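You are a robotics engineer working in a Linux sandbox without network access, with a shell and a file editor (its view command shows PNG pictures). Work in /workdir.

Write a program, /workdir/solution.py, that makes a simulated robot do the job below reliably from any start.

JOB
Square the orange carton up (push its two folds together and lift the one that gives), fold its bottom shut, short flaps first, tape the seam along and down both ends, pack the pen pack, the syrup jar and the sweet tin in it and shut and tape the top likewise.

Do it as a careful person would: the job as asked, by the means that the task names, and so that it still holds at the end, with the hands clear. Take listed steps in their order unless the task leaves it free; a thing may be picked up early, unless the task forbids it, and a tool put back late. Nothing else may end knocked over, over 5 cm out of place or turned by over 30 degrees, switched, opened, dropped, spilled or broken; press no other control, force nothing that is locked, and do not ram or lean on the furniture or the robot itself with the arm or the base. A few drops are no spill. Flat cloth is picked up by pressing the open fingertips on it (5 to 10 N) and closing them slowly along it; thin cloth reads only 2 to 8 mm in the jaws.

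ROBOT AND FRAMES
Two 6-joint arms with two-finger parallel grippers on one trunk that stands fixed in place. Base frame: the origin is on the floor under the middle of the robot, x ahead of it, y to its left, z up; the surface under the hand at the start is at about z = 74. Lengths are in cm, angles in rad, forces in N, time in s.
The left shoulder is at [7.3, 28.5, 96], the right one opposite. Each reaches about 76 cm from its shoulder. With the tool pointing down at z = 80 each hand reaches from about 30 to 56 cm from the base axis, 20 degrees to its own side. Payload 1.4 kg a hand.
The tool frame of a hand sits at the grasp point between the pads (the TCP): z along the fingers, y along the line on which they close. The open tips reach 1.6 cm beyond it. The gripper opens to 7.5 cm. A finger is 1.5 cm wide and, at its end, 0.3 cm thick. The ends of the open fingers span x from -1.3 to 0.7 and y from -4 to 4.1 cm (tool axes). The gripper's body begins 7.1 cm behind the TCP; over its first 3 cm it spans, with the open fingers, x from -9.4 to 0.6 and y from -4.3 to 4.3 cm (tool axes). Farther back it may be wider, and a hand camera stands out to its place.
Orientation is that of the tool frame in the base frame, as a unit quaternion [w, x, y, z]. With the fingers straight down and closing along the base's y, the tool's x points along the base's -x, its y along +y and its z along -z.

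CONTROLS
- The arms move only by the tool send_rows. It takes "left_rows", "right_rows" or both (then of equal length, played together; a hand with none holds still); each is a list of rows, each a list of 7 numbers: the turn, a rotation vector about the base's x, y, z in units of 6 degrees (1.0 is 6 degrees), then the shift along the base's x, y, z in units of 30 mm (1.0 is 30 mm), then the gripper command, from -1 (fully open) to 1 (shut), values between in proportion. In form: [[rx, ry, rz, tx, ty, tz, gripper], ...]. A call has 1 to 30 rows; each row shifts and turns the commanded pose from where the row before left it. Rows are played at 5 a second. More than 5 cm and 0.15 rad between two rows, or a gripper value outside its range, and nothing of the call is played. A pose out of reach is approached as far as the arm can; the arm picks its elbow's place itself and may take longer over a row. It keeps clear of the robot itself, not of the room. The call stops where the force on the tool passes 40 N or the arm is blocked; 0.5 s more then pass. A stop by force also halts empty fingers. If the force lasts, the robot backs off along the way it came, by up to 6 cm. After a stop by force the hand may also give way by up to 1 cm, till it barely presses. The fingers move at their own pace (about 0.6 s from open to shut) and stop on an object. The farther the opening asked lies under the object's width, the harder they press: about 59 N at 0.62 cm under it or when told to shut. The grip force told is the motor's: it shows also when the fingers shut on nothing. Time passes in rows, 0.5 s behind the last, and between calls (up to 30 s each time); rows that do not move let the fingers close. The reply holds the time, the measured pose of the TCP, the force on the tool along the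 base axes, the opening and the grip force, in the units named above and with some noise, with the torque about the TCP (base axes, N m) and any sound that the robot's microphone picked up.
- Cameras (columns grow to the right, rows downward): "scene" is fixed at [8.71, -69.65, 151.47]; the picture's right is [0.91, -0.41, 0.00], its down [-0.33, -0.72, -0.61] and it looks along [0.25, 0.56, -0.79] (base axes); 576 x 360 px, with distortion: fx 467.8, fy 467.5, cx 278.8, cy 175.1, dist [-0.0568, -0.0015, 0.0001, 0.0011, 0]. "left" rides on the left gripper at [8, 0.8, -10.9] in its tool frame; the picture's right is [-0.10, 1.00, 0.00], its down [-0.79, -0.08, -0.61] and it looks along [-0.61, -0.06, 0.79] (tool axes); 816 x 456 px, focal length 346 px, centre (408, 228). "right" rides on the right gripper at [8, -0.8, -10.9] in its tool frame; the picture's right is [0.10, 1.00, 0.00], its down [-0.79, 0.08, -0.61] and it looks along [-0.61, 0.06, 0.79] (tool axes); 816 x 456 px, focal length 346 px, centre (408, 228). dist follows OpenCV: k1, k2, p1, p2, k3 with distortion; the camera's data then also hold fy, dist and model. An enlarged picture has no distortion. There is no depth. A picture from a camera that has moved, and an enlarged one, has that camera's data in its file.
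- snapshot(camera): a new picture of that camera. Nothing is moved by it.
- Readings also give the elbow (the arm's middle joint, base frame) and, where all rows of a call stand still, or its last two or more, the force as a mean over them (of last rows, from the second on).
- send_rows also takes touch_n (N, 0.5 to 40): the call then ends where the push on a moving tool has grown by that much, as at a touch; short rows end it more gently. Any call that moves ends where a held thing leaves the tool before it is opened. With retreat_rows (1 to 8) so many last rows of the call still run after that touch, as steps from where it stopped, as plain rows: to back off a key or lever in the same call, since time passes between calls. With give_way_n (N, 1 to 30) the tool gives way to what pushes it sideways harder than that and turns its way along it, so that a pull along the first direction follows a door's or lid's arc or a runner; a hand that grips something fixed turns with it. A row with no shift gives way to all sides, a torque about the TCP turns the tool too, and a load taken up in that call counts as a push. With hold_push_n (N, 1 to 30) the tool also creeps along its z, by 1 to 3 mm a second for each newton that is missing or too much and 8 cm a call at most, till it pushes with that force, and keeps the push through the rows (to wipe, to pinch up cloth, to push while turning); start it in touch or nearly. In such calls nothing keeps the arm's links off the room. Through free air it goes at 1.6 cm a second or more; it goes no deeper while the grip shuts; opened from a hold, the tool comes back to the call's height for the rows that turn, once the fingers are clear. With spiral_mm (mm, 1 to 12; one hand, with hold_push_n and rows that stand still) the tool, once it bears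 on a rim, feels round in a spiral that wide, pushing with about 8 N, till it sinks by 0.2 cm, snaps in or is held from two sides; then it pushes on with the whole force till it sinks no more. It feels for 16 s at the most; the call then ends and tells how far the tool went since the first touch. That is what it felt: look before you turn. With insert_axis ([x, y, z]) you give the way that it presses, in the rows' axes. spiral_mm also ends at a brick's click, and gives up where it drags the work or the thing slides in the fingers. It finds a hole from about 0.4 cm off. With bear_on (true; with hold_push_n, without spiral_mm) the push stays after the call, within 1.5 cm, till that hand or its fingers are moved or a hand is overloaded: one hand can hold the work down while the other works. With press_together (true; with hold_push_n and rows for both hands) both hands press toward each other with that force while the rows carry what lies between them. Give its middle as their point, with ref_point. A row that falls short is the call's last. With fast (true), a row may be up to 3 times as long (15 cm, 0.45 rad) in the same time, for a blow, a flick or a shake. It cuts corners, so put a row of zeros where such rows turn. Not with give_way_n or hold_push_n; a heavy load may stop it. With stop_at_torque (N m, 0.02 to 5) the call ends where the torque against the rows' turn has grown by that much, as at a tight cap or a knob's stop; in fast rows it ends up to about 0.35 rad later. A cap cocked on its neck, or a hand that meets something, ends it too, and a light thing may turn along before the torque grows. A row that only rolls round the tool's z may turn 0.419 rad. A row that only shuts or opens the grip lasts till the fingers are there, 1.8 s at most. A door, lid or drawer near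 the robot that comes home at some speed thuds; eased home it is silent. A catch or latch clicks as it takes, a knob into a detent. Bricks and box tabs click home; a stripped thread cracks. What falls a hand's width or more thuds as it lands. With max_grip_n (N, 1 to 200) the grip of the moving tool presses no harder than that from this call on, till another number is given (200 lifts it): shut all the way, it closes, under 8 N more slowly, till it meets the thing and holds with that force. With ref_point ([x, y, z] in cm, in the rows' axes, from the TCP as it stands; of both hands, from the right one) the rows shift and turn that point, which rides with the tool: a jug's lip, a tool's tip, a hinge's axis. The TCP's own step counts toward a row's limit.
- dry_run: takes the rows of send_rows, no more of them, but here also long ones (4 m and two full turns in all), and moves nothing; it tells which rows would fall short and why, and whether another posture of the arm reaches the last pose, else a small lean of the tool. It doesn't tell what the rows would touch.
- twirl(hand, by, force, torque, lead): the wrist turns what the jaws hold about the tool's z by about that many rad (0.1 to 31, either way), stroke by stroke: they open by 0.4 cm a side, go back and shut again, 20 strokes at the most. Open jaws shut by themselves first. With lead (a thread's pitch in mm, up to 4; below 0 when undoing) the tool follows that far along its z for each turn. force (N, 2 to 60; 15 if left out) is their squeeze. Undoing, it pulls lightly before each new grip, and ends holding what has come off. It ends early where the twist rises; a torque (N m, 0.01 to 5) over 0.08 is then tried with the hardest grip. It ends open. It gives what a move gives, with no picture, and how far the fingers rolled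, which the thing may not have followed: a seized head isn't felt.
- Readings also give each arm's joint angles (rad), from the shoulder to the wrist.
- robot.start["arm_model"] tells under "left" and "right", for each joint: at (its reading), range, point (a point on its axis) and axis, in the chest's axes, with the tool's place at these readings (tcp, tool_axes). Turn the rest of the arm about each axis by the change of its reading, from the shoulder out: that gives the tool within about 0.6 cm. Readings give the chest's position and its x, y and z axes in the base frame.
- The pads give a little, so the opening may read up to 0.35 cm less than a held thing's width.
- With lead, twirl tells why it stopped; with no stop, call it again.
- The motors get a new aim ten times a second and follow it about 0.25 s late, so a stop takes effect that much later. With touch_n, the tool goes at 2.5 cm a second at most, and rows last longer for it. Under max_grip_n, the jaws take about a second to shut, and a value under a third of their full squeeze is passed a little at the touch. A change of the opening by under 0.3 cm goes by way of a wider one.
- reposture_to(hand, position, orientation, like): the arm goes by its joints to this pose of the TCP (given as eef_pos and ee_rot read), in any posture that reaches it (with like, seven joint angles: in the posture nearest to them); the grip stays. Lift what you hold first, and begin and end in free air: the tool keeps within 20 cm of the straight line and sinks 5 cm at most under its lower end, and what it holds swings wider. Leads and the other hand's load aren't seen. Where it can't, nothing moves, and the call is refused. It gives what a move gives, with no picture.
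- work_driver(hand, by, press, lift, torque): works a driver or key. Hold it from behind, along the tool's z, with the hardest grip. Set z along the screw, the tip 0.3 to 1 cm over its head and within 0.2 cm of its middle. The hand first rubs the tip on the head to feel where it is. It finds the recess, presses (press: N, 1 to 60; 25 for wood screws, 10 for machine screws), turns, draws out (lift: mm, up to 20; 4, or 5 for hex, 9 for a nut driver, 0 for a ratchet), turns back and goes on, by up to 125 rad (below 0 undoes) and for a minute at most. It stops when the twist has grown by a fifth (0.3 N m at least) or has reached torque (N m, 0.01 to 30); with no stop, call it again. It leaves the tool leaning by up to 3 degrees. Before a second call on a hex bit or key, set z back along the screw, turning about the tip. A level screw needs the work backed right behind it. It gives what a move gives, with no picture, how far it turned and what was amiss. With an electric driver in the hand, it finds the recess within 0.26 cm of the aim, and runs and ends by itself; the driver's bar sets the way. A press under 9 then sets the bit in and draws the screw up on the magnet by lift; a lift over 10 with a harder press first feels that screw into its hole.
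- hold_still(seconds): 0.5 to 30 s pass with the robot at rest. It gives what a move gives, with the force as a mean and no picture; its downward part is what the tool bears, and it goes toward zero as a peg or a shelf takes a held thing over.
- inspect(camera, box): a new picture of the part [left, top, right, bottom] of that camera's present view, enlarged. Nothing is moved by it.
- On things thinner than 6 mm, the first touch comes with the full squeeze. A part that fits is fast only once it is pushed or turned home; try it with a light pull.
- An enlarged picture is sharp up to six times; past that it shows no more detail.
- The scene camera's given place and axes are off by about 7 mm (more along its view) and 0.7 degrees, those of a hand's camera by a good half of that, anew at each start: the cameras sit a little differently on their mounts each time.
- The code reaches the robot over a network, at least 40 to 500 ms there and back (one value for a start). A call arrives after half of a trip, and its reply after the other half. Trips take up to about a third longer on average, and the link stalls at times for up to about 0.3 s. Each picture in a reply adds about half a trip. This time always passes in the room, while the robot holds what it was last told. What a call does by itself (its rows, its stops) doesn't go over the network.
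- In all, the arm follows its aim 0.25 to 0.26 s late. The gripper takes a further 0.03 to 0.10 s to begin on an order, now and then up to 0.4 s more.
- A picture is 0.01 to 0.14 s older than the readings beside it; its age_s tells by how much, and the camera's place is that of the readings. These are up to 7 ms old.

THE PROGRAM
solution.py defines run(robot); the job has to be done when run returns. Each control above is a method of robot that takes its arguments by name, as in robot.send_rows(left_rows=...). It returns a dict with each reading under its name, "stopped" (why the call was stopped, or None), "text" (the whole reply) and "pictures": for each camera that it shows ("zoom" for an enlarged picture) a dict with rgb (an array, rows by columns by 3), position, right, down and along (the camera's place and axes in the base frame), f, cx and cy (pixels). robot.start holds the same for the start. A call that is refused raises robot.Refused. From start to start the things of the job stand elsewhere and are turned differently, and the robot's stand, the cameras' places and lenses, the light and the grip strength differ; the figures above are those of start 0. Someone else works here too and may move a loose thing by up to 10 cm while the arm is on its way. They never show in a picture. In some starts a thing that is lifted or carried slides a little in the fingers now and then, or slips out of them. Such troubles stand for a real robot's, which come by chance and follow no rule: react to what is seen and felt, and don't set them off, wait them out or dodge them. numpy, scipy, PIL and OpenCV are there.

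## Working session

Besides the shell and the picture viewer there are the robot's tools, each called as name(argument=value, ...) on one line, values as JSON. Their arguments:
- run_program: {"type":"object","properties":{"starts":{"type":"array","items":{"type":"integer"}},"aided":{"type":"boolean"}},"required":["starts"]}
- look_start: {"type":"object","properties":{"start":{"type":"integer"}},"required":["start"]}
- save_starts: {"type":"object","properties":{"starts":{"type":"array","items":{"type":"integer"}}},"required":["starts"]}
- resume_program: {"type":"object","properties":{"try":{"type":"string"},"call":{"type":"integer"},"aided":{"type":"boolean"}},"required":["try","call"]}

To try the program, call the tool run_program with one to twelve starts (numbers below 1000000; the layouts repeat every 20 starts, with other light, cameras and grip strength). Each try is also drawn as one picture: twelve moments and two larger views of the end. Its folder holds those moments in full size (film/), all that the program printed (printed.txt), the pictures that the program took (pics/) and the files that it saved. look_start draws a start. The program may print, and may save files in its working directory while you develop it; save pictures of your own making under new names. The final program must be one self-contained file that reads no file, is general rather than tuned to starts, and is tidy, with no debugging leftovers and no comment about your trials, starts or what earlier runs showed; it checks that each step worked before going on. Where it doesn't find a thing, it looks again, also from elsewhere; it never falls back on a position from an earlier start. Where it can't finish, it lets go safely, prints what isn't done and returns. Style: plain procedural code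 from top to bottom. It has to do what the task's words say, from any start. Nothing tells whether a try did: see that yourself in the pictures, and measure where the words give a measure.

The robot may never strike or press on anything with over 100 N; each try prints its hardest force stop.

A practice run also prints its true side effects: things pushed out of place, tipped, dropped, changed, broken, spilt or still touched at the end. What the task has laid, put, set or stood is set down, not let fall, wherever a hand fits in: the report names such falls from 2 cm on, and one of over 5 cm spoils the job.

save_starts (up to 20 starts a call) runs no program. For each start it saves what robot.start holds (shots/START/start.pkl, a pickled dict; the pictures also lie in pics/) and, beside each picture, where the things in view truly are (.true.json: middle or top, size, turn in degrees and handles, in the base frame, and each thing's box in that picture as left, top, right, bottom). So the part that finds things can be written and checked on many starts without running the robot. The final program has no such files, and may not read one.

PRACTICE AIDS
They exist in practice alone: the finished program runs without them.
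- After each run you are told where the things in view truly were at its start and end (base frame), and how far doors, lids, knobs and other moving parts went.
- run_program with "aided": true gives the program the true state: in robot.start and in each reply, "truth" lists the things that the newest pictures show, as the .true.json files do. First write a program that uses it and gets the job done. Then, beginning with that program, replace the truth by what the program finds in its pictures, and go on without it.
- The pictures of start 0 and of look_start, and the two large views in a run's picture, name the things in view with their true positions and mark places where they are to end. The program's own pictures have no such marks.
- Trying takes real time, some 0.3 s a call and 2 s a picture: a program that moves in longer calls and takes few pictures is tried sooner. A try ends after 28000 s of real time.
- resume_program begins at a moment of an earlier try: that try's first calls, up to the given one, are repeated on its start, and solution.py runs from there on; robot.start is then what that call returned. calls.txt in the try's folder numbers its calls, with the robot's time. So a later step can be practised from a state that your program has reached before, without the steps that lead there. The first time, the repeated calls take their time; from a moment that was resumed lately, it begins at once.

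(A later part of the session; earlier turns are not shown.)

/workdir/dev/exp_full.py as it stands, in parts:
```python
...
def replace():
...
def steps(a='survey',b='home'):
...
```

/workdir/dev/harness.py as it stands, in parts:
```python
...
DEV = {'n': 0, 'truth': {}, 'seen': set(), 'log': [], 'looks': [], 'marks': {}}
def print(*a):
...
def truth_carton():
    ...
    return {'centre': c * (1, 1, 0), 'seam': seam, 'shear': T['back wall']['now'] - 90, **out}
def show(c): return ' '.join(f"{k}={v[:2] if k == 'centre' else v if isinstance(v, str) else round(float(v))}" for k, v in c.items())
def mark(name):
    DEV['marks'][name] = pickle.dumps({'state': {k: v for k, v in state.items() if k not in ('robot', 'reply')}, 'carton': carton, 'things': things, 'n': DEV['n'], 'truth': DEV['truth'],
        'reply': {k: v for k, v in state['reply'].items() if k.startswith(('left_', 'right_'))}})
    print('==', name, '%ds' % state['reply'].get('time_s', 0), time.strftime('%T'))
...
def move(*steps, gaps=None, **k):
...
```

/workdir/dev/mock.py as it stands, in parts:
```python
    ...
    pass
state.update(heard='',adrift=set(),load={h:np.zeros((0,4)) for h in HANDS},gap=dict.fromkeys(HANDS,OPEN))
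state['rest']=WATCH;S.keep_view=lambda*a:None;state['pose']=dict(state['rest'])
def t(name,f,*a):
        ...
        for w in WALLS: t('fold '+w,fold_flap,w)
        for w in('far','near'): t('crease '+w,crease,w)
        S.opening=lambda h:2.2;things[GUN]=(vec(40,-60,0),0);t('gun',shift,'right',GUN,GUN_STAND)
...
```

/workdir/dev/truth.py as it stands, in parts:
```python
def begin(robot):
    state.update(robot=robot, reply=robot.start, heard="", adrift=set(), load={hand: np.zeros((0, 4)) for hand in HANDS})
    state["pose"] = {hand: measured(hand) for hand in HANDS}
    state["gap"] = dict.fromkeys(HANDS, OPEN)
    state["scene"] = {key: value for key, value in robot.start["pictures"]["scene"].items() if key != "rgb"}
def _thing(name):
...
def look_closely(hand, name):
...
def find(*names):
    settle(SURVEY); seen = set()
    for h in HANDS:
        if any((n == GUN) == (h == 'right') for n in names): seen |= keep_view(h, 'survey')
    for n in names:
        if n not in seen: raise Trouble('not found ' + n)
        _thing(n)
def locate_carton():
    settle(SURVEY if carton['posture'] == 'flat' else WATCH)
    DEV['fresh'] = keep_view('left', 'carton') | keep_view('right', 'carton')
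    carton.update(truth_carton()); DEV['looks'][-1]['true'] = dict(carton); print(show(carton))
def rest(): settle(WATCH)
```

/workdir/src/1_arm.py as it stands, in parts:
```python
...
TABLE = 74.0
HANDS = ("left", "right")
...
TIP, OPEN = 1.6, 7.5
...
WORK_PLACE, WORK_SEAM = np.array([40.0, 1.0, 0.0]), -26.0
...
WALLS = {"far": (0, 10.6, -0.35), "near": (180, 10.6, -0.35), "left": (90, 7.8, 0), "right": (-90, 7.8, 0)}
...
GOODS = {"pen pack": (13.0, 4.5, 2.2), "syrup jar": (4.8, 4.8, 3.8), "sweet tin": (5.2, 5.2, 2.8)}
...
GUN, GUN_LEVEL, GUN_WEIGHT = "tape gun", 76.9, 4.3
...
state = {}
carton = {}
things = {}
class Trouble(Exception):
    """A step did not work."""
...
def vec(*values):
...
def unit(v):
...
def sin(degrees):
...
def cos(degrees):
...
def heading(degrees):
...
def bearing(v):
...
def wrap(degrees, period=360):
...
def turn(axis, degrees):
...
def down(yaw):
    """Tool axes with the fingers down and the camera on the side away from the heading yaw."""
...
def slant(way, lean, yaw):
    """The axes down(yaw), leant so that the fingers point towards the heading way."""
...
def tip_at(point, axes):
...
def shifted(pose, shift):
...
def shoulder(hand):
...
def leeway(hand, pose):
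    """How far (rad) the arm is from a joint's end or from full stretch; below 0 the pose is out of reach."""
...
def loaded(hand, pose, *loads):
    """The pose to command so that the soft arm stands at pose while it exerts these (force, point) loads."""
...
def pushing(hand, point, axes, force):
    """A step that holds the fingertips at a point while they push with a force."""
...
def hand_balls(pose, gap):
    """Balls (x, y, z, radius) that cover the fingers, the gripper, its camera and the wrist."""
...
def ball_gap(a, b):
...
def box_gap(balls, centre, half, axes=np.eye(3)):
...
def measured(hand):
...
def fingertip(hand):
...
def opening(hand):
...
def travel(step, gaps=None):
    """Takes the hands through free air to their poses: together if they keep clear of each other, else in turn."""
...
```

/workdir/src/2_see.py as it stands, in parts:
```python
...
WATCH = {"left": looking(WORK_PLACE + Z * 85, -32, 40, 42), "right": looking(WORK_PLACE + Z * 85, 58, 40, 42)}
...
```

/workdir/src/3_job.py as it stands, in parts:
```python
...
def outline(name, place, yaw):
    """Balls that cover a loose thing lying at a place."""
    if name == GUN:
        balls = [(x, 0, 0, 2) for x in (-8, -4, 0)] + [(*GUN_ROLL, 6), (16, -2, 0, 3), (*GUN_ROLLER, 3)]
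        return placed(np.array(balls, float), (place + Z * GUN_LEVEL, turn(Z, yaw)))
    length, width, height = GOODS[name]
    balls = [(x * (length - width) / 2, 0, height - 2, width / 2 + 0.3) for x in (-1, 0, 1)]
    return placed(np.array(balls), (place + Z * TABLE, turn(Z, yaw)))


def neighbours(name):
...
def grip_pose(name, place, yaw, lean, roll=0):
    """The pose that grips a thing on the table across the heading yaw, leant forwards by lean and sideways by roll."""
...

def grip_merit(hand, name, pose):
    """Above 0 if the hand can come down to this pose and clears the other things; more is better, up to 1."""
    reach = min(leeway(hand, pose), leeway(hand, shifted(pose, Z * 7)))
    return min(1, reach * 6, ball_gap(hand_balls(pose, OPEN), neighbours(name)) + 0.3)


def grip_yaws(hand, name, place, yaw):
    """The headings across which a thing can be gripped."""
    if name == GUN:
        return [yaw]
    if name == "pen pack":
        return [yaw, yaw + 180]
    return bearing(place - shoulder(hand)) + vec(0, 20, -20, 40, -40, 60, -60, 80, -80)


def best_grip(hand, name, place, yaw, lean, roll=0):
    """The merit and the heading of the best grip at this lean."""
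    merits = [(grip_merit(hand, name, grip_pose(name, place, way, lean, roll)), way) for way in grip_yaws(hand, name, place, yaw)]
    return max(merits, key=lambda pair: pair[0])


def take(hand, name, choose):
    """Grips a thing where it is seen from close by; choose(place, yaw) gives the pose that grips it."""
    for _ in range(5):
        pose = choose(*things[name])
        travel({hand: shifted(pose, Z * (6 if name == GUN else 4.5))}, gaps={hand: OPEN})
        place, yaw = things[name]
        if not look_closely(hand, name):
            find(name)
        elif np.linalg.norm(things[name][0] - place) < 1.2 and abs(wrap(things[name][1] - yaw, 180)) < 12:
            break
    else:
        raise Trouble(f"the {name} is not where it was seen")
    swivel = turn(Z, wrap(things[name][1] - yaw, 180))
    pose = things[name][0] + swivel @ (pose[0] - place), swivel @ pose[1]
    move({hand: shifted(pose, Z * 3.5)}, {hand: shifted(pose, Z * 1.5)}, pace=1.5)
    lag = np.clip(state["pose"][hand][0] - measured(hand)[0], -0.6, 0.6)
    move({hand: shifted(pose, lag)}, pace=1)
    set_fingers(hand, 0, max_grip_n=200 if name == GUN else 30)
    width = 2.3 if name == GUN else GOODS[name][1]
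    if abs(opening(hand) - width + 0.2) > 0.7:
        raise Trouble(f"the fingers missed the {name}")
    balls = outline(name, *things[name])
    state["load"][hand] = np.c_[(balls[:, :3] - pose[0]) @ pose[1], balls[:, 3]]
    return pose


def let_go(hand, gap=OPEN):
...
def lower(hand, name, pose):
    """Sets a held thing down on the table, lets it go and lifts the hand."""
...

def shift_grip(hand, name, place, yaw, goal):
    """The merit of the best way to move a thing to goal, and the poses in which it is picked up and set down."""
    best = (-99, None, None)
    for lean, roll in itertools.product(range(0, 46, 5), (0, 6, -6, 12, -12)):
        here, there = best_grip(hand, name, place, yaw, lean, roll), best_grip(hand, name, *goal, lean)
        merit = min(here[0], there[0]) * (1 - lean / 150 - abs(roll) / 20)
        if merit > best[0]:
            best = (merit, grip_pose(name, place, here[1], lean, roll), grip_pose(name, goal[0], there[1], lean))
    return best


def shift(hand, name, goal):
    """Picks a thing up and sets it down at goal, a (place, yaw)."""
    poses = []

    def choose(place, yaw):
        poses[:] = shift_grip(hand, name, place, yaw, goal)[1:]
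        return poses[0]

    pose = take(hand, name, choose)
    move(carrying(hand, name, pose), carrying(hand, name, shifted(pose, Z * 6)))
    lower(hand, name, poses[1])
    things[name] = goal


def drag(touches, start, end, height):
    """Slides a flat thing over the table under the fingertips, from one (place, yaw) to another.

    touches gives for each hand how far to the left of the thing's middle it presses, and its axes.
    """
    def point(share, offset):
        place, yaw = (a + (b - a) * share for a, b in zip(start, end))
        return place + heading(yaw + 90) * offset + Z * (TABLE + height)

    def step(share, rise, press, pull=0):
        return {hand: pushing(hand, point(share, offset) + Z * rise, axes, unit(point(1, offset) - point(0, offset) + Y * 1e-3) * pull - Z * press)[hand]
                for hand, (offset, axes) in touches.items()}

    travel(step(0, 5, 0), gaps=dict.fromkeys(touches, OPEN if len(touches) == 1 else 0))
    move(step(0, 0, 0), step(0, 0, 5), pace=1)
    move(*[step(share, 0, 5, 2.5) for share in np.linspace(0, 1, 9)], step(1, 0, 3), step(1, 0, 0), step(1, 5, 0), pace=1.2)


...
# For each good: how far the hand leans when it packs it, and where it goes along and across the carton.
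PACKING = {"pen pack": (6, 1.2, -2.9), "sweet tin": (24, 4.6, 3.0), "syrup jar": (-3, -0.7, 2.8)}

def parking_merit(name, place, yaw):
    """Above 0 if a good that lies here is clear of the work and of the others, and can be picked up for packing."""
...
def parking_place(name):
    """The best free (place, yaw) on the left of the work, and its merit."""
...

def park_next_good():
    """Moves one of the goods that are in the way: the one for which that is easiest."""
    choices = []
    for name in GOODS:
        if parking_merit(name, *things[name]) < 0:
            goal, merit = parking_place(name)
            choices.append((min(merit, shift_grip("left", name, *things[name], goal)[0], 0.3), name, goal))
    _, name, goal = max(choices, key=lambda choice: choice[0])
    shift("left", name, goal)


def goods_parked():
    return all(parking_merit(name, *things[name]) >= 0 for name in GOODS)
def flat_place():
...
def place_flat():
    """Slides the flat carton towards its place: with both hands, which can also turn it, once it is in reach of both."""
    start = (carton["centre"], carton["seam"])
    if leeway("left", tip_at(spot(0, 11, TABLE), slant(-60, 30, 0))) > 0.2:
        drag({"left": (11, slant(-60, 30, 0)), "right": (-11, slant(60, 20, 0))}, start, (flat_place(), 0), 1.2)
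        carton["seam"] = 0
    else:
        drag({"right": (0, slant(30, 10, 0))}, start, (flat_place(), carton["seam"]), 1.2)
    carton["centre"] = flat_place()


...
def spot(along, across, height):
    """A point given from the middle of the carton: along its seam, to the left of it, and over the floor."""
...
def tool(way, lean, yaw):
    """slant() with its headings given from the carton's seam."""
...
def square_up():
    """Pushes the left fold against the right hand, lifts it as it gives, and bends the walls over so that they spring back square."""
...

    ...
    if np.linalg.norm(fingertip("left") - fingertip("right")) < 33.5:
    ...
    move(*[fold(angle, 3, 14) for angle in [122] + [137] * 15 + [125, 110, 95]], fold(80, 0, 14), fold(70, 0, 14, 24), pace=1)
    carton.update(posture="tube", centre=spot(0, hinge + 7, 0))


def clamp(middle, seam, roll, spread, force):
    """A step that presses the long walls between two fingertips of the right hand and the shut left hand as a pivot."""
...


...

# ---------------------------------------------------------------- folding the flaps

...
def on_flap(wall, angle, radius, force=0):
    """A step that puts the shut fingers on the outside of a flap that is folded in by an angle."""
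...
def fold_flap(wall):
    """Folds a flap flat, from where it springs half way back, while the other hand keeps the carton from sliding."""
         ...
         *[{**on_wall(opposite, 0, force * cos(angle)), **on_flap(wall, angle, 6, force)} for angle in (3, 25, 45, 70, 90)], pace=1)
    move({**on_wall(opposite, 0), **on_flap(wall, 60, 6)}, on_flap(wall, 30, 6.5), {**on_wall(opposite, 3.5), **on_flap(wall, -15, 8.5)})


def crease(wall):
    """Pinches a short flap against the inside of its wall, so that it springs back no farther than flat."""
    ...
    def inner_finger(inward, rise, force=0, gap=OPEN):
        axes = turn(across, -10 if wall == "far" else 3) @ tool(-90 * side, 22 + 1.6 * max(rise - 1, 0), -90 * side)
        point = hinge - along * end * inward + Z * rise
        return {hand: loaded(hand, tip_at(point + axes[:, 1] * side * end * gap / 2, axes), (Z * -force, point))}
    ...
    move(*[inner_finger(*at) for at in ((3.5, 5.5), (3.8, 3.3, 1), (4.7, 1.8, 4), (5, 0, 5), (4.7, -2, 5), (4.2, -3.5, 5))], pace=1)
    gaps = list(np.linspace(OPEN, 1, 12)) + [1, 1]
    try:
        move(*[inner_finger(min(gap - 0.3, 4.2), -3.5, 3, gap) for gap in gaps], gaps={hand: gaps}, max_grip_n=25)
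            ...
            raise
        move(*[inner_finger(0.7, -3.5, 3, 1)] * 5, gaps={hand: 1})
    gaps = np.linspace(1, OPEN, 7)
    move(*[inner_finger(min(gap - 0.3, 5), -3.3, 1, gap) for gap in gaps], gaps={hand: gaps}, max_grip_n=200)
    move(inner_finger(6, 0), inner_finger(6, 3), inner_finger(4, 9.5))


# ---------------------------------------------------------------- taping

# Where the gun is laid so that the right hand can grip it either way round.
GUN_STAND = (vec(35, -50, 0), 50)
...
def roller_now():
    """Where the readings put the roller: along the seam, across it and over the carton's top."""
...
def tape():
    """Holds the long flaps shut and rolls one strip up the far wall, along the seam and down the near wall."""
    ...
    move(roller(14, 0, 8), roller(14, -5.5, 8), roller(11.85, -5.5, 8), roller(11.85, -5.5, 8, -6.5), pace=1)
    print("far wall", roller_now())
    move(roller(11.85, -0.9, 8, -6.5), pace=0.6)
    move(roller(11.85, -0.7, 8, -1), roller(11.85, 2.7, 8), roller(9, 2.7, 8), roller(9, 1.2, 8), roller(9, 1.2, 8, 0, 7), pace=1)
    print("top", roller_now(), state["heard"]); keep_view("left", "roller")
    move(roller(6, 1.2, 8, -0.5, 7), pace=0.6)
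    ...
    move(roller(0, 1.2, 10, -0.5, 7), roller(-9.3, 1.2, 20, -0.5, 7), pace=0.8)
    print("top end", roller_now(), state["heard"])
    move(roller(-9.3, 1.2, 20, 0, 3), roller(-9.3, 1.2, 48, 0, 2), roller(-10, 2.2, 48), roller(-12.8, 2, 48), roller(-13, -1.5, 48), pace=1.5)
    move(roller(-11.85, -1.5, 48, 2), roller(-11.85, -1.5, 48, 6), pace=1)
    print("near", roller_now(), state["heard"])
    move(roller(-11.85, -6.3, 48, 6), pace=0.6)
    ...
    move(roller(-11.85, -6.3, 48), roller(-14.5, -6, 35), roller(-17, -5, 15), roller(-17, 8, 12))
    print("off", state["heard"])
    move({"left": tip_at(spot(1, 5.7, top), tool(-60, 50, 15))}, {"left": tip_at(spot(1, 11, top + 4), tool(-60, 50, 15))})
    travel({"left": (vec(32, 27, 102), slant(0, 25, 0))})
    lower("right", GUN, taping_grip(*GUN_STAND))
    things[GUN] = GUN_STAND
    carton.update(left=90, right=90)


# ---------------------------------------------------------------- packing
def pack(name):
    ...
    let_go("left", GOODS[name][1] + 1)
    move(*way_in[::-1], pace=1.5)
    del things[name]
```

```bash
cd /workdir && python3 - <<'E'
s=open('src/3_job.py').read()
def rep(a,b):
    global s
    assert s.count(a)==1,(s.count(a),a)
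    s=s.replace(a,b)
def cut(a,b,new):
    global s
    i=s.index(a);j=s.index(b,i) if b else len(s);s=s[:i]+new+s[j:]
rep('''        axes = turn(across, -10 if wall == "far" else 3) @ tool(-90 * side, 22 + 1.6 * max(rise - 1, 0), -90 * side)
''','''        lean = 1.6 * max(rise - 1, 0)
        axes = turn(across, -10 if wall == "far" else 3 - lean) @ tool(-90 * side, 22 + lean, -90 * side)
''')
rep('''    gaps = list(np.linspace(OPEN, 1, 12)) + [1, 1]
''','''    gaps = list(np.linspace(OPEN, 0.8, 12)) + [0.8] * 4
''')
rep('''        move(*[inner_finger(0.7, -3.5, 3, 1)] * 5, gaps={hand: 1})
''','''        move(*[inner_finger(0.5, -3.5, 3, 0.8)] * 6, gaps={hand: 0.8})
    pinched = opening(hand)
    print("pinched", pinched, state["reply"][hand + "_gripper_force"])
''')
rep('''inner_finger(6, 3), inner_finger(4, 9.5))
''','''inner_finger(6, 3), inner_finger(4, 9.5))
    if not 0.9 < pinched < 2.6:
        raise Trouble(f"the fingers did not pinch the {wall} flap")
    carton[wall] = 90
''')
cut('def grip_merit(','def best_grip(','''def grip_merit(hand, name, pose):
    """Above 0 if the hand can come down to this pose and clears the robot and the other things; more is better, up to 1."""
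    reach = min(leeway(hand, pose), leeway(hand, shifted(pose, Z * 7))) * 6
    if reach < 0:
        return reach - 3
    balls = hand_balls(pose, OPEN)
    return min(1, reach, ball_gap(balls, neighbours(name)) + 0.3, 2 * box_gap(balls, vec(0, 0, 86.5), vec(15, 45, 5.5)) - 1)


def grip_yaws(hand, name, place, yaw):
    """The headings across which a thing can be gripped."""
    if name in (GUN, "pen pack"):
        return [yaw, yaw + 180]
    return bearing(place - shoulder(hand)) + vec(*sorted(range(-100, 101, 20), key=abs))


''')
cut('def shift_grip(','def shift(','''def shift_grip(hand, name, place, yaw, goal):
    """The merit of the best way to move a thing to goal, and the poses in which it is picked up and set down."""
    best = (-99, None, None)
    for roll, lean in itertools.product((0, 6, -6, 12, -12), sorted(range(-28, 50, 7), key=abs)):
        ease = 1 - abs(lean) / 150 - abs(roll) / 20
        if ease <= best[0]:
            continue
        if name == GUN:
            ways = [(yaw + flip, goal[1] + flip) for flip in (0, 180)]
        else:
            ways = [(best_grip(hand, name, place, yaw, lean, roll)[1], best_grip(hand, name, *goal, lean)[1])]
        for here, there in ways:
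            poses = grip_pose(name, place, here, lean, roll), grip_pose(name, goal[0], there, lean)
            merit = min(grip_merit(hand, name, pose) for pose in poses)
            best = max(best, (min(merit, merit * ease), *poses), key=lambda choice: choice[0])
    return best


''')
rep('''    width = 2.3 if name == GUN else GOODS[name][1]
    if abs(opening(hand) - width + 0.2) > 0.7:
''','''    print("grip", name, opening(hand))
    if not 1.7 < opening(hand) < (2.8 if name == GUN else 6):
''')
cut('def clamp(','# ---------------------------------------------------------------- folding','''def clamp(middle, seam, shear, roll, spread, force):
    """A step that presses the long walls between two fingertips of the right hand and the shut left hand as a pivot."""
    across = heading(seam + 90)
    reach = heading(seam + 90 - shear) * 7.6 + across * spread
    right = turn(Z, state["skew"]) @ turn(across, roll) @ slant(seam + 90, 58, seam + 90)
    return {"right": loaded("right", (middle - reach - right @ vec(-0.5, 0, TIP), right), (unit(reach) * force, middle - reach)),
            **pushing("left", middle + reach, slant(seam - 65, 48, seam), unit(reach) * -force)}


def carry(posture):
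    """Lifts the carton between both hands and stands it square at the work place, with a quarter turn if its posture is to change."""
    half = {"tube": 10.85, "inverted": 13.1, "on end": 10.85, "upright": 9.5}
    turning = posture != carton["posture"]
    before = 9.5 if posture == "on end" else half[carton["posture"]]
    start, seam, shear = carton["centre"], carton["seam"], carton["shear"] * (not turning)

    def hold(share, rise, spread=0, force=7):
        angle = 90 * share * turning
        middle = start + (WORK_PLACE - start) * share + Z * (TABLE + rise + before * cos(angle) + half[posture] * sin(angle))
        return clamp(middle, seam + (WORK_SEAM - seam) * share, shear * (1 - share), angle - 32 * turning, spread, force)

    travel(hold(0, 0, 4.3, 0), gaps={"left": 0, "right": 6.5})
    move(hold(0, 0, 0.3, 0), hold(0, 0), pace=1)
    print("clamp", np.linalg.norm(fingertip("left") - fingertip("right")))
    if abs(np.linalg.norm(fingertip("left") - fingertip("right")) - 15.5) > 1.7:
        raise Trouble("the hands did not close on the carton")
    move(*[hold(share, 1.8) for share in np.linspace(0, 1, 11 if turning else 5)], pace=1.2)
    move(hold(1, -0.4), hold(1, -0.4, 0.3, 0), hold(1, 0, 4.3, 0), pace=0.8)
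    candidates = {carton["posture"], posture}
    carton.update(posture=posture, centre=WORK_PLACE, seam=WORK_SEAM, shear=0)
    if turning:
        carton.update(dict.fromkeys(WALLS, 0))
    locate_carton(*candidates)
    if carton["posture"] == posture:
        state["skew"] = np.clip(state["skew"] + 0.7 * (WORK_SEAM - carton["seam"]), -8, 8)


def in_place():
    return np.linalg.norm(carton["centre"] - WORK_PLACE) < 2.5 and abs(carton["seam"] - WORK_SEAM) < 8 and abs(carton["shear"] - 1) < 7


''')
cut('    move(*way_in[::-1], pace=1.5)',None,'''    move(*way_in[::-1])
    del things[name]


# ---------------------------------------------------------------- the job

def back_off():
    """Sets down what the hands hold and draws them back from whatever they touch."""
    for hand in HANDS:
        if len(state["load"][hand]) and opening(hand) > 1.7:
            continue
        position, axes = measured(hand)
        let_go(hand, max(opening(hand), 3))
        for away in (Z * 3 - axes[:, 2] * 4, Z * 3, axes[:, 2] * -3):
            if position[2] < 102 and leeway(hand, (position + away, axes)) > 0:
                move({hand: (position + away, axes)})
                break
    for hand in HANDS:
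        if len(state["load"][hand]):
            lower(hand, *state["origin"])


def attempt(what, step, done, look, tries=4):
    """Repeats a step until done() holds; after trouble the hands back off and look() finds things anew."""
    state["doing"] = what
    for _ in range(tries):
        if done():
            return
        try:
            step()
        except Trouble as trouble:
            print(f"Trying again to {what}: {trouble}.")
            back_off()
            look()
    if not done():
        raise Trouble("it did not work in several tries")


def put_in_place():
    attempt("stand the carton at the work place", lambda: carry(carton["posture"]), in_place, locate_carton)


def make_room():
    attempt("move the goods aside", park_next_good, goods_parked, lambda: find(*GOODS), tries=9)


def erect():
    def square():
        attempt("slide the flat carton into place", place_flat, flat_in_place, locate_carton, tries=5)
        square_up()

    locate_carton()
    attempt("square the carton up", square, lambda: carton["posture"] == "tube", lambda: locate_carton("flat", "tube"))


def turn_to(posture):
    before = carton["posture"]
    attempt("turn the carton", lambda: carry(posture), lambda: carton["posture"] == posture, lambda: locate_carton(before, posture))


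def shut_flap(wall):
    put_in_place()
    fold_flap(wall)
    locate_carton()
    if wall in ("far", "near"):
        crease(wall)
        locate_carton()


def fold_flaps():
    for wall, angle in (("far", 80), ("near", 80), ("left", 30), ("right", 30)):
        attempt(f"fold the {wall} flap", lambda: shut_flap(wall), lambda: carton[wall] > angle, locate_carton)


def gun_at(place, yaw):
    return np.linalg.norm(things[GUN][0] - place) < 2.5 and abs(wrap(things[GUN][1] - yaw)) < 10


def lay_gun(goal):
    def step():
        direct = shift_grip("right", GUN, *things[GUN], goal)[0] > 0
        shift("right", GUN, goal if direct else GUN_STAND)
        look_closely("right", GUN)

    attempt("move the tape gun", step, lambda: gun_at(*goal), lambda: find(GUN))


def tape_seam():
    def step():
        put_in_place()
        lay_gun(GUN_STAND)
        tape()

    def look():
        find(GUN)
        locate_carton()

    state["taped"] = False
    attempt("tape the seam", step, lambda: state["taped"], look)


def pack_goods():
    def step():
        if parking_merit(name, *things[name]) < -0.5:
            shift("left", name, parking_place(name)[0])
        put_in_place()
        pack(name)
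        locate_carton()

    def look():
        find(name)
        locate_carton()

    for name in PACKING:
        attempt(f"pack the {name}", step, lambda: name not in things, look)


def survey():
    carton["posture"] = "flat"
    find(*GOODS, GUN)


STAGES = (("find the things", survey),
          ("move the goods aside", make_room),
          ("square the carton up", erect),
          ("stand it bottom up", lambda: turn_to("inverted")),
          ("fold its bottom shut", fold_flaps),
          ("tape its bottom", tape_seam),
          ("tip it on end", lambda: turn_to("on end")),
          ("stand it upright", lambda: turn_to("upright")),
          ("pack the goods", pack_goods),
          ("fold its top shut", fold_flaps),
          ("tape its top", tape_seam),
          ("put the tape gun back", lambda: lay_gun(state["gun home"])))


''')
rep('''PACKING = {"pen pack": (6, 1.2, -2.9), "sweet tin": (24, 4.6, 3.0), "syrup jar": (-3, -0.7, 2.8)}''','''PACKING = {"pen pack": (6, 1.2, -2.9), "syrup jar": (-3, -0.7, 2.8), "sweet tin": (24, 4.6, 3.0)}''')
rep('''    balls = outline(name, *things[name])
    state["load"]''','''    if name == GUN:
        state.setdefault("gun home", things[GUN])
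    balls, state["origin"] = outline(name, *things[name]), (name, pose)
    state["load"]''')
rep('''        carton["seam"] = 0
    else:''','''    else:''')
rep('''    carton["centre"] = flat_place()
''','''    locate_carton()
''')
rep('''centre=spot(0, hinge + 7, 0))
''','''centre=spot(0, hinge + 9, 0))
    locate_carton("flat", "tube")
''')
rep('''on_flap(wall, -15, 8.5)})
''','''on_flap(wall, -15, 8.5)})
    carton[wall] = 48
''')
rep('''    print("off", state["heard"])
''','''    print("off", state["heard"])
    state["taped"] = state["heard"].count("rip") >= 10
''')
rep('''    carton.update(left=90, right=90)
''','''    carton.update(left=90, right=90)
    locate_carton()
''')
for k in ('"far wall", roller_now()','"top end", roller_now(), state["heard"]','"near", roller_now(), state["heard"]'):
    pass
s=s.replace('roller_now(), state["heard"])','roller_now(), state["heard"].count("rip"))').replace('print("off", state["heard"])','print("off", state["heard"].count("rip"))')
open('src/3_job.py','w').write(s)
s=open('dev/truth.py').read()
s=s.replace('heard="",','heard="", skew=0,').replace('def locate_carton():','def locate_carton(*postures):').replace("    carton.update(truth_carton());","    if 'flat' in postures: carton['posture'] = 'flat' if DEV['truth']['back wall']['now'] > 170 else 'tube'\n    carton.update(truth_carton());")
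s=s.replace("        _thing(n)\n","        _thing(n); print(n, things[n][0][:2], things[n][1])\n")
open('dev/truth.py','w').write(s)
s=open('dev/harness.py').read()
a=s.index('def show(c)');b=s.index('def mark(')
s=s[:a]+'''def show(c): return f"{c.get('posture', '')[:3]} {c['centre'][:2]} " + ' '.join(f"{k[:2]}{round(float(c[k]))}" for k in ('seam', 'shear', 'wall', 'tilt', *WALLS) if k in c and round(float(c[k])))
'''+s[b:]+'''def steps(a=0, b=99):
    for k, (what, f) in list(enumerate(STAGES))[a:b + 1]:
        mark(str(k)); f()
    mark('end')
'''
open('dev/harness.py','w').write(s)
s=open('dev/mock.py').read()
s=s.replace("heard='',","heard='',skew=0,").replace("S.keep_view=","S.locate_carton=lambda*a:None;carton['shear']=0;S.keep_view=").replace("for w in('far','near'): t(","for w in('far','near'): S.opening=lambda h:1.3;t(").replace("state['rest']=WATCH","state['reply']=dict(left_gripper_force=0,right_gripper_force=0);state['rest']=WATCH")
open('dev/mock.py','w').write(s)
E
cat > lg <<'E'
#!/bin/bash
cd /workdir; n=${1:-$(ls runs | sort -n | tail -1 | cut -d_ -f1)}
for d in runs/${n}*; do echo "#### $d"; cat $d/log.txt | grep -Ev "${2:-^$}" | sed "s/'move', //g; s/, 'play'//; s/'//g; s/  */ /g; s/\[ /[/g" | tr '\n' '|' | sed 's/|\([0-9]* ==\)/\n\1/g'; echo; tail -n 4 $d/printed.txt; done; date
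E
echo "def experiment(): steps()" | ./mk; python3 dev/mock.py | grep -E "TROUBLE|crease|gun"; cat > /tmp/m.py <<'E'
import sys;sys.path.insert(0,'/workdir/dev')
from mock import *
for p in((19.3,6.8),(16.7,2),(14,20),(64,18),(61,-6),(68,10)):
  for n,yaw in (('syrup jar',0),('pen pack',0),('pen pack',70)):
    things.clear();things[n]=(vec(*p,0),yaw);t0=time.time();m,a,b=shift_grip('left',n,*things[n],(vec(36,20,0),0));print(p,n,yaw,'%.2f'%m,a[1][:,2],'%.1fs'%(time.time()-t0))
E
python3 /tmp/m.py
```

```text
crease far   0.1s 60 r[ 2.7 12.8 15.6 27.9 11.5  1.4 13.4]
crease near  0.1s 76 l[ 2.8 13.4 11.  20.6 23.6  1.5 13.1]
gun          0.1s 65 r[ 2.7 -3.6 14.7 27.9 -2.5 11.5 15.2]
crease far   0.1s 62 r[ 2.7  5.7 15.6 27.9  7.5  1.4 13.5]
crease near  0.1s 73 l[ 2.8  6.3 10.6 20.6 19.7  1.5 14.1]
gun          0.1s 65 r[ 2.7 -3.6 14.7 27.9 -2.5 14.6 15.2]
(19.3, 6.8) syrup jar 0 0.77 [-0.4  0.3 -0.9] 0.0s
(19.3, 6.8) pen pack 0 0.20 [-0.5  0.  -0.9] 0.0s
(19.3, 6.8) pen pack 70 -0.34 [-0.3 -0.4 -0.9] 0.1s
(16.7, 2) syrup jar 0 0.02 [-0.7 -0.3 -0.6] 0.2s
(16.7, 2) pen pack 0 -3.03 [-0.4 -0.1 -0.9] 0.1s
(16.7, 2) pen pack 70 -3.07 [-0.3 -0.4 -0.9] 0.1s
(14, 20) syrup jar 0 -3.03 [ 0.2 -0.2 -0.9] 0.2s
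(14, 20) pen pack 0 -3.01 [ 0.8 -0.1 -0.7] 0.1s
(14, 20) pen pack 70 -3.02 [-0.2 -0.7 -0.7] 0.1s
(64, 18) syrup jar 0 0.81 [ 0.5 -0.1 -0.9] 0.0s
(64, 18) pen pack 0 0.81 [ 0.5 -0.  -0.9] 0.0s
(64, 18) pen pack 70 -6.00 [ 0.4  0.5 -0.8] 0.0s
(61, -6) syrup jar 0 0.69 [ 0.6 -0.4 -0.7] 0.0s
(61, -6) pen pack 0 0.67 [ 0.8 -0.  -0.7] 0.0s
(61, -6) pen pack 70 -9.80 [-0.1 -0.8 -0.6] 0.0s
(68, 10) syrup jar 0 0.72 [ 0.6 -0.2 -0.7] 0.0s
(68, 10) pen pack 0 0.72 [ 0.7 -0.  -0.7] 0.0s
(68, 10) pen pack 70 -10.49 [ 0.3  0.2 -0.9] 0.0s
```

```bash
cd /workdir && cat > dev/ed.py <<'E'
class F:
    def __init__(s,p): s.p='/workdir/'+p; s.s=open(s.p).read()
    def rep(s,a,b):
        assert s.s.count(a)==1,(s.s.count(a),a); s.s=s.s.replace(a,b); s.w()
    def cut(s,a,b,new):
        i=s.s.index(a);j=s.s.index(b,i) if b else len(s.s);s.s=s.s[:i]+new+s.s[j:]; s.w()
    def w(s): open(s.p,'w').write(s.s)
arm,see,job,truth,harness=F('src/1_arm.py'),F('src/2_see.py'),F('src/3_job.py'),F('dev/truth.py'),F('dev/harness.py')
E
PYTHONPATH=dev python3 - <<'E'
from ed import *
job.rep('OPEN if len(touches) == 1 else 0','1.5')
job.rep('''def park_next_good():''','''def pull_closer(name, goal):
    """Drags a good that cannot be gripped where it lies some way towards where it can."""
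    place, yaw = things[name]

    def merit(shift):
        room = min(ball_gap(outline(name, place + shift * share, yaw), neighbours(name)) for share in (0.5, 1))
        return min(shift_grip("left", name, place + shift, yaw, goal)[0], 0.5) + 2 * min(room, 0) - np.linalg.norm(shift) / 100

    end = place + max((heading(way) * distance for way in range(0, 181, 30) for distance in (7, 13)), key=merit)
    way = bearing(place - shoulder("left"))
    axes = max((slant(way, lean, way) for lean in range(10, 51, 10)), key=lambda axes: min(leeway("left", tip_at(place + Z * TABLE, axes)), 0.3))
    drag({"left": (0, axes)}, (place, yaw), (end, yaw), GOODS[name][2])
    find(*GOODS)


def park_next_good():''')
job.rep('''    shift("left", name, goal)


def goods_parked''','''    if shift_grip("left", name, *things[name], goal)[0] < -1.5:
        pull_closer(name, goal)
    else:
        shift("left", name, goal)


def goods_parked''')
E
echo "def experiment(): steps()" | ./mk
```

```text
(no output)
```

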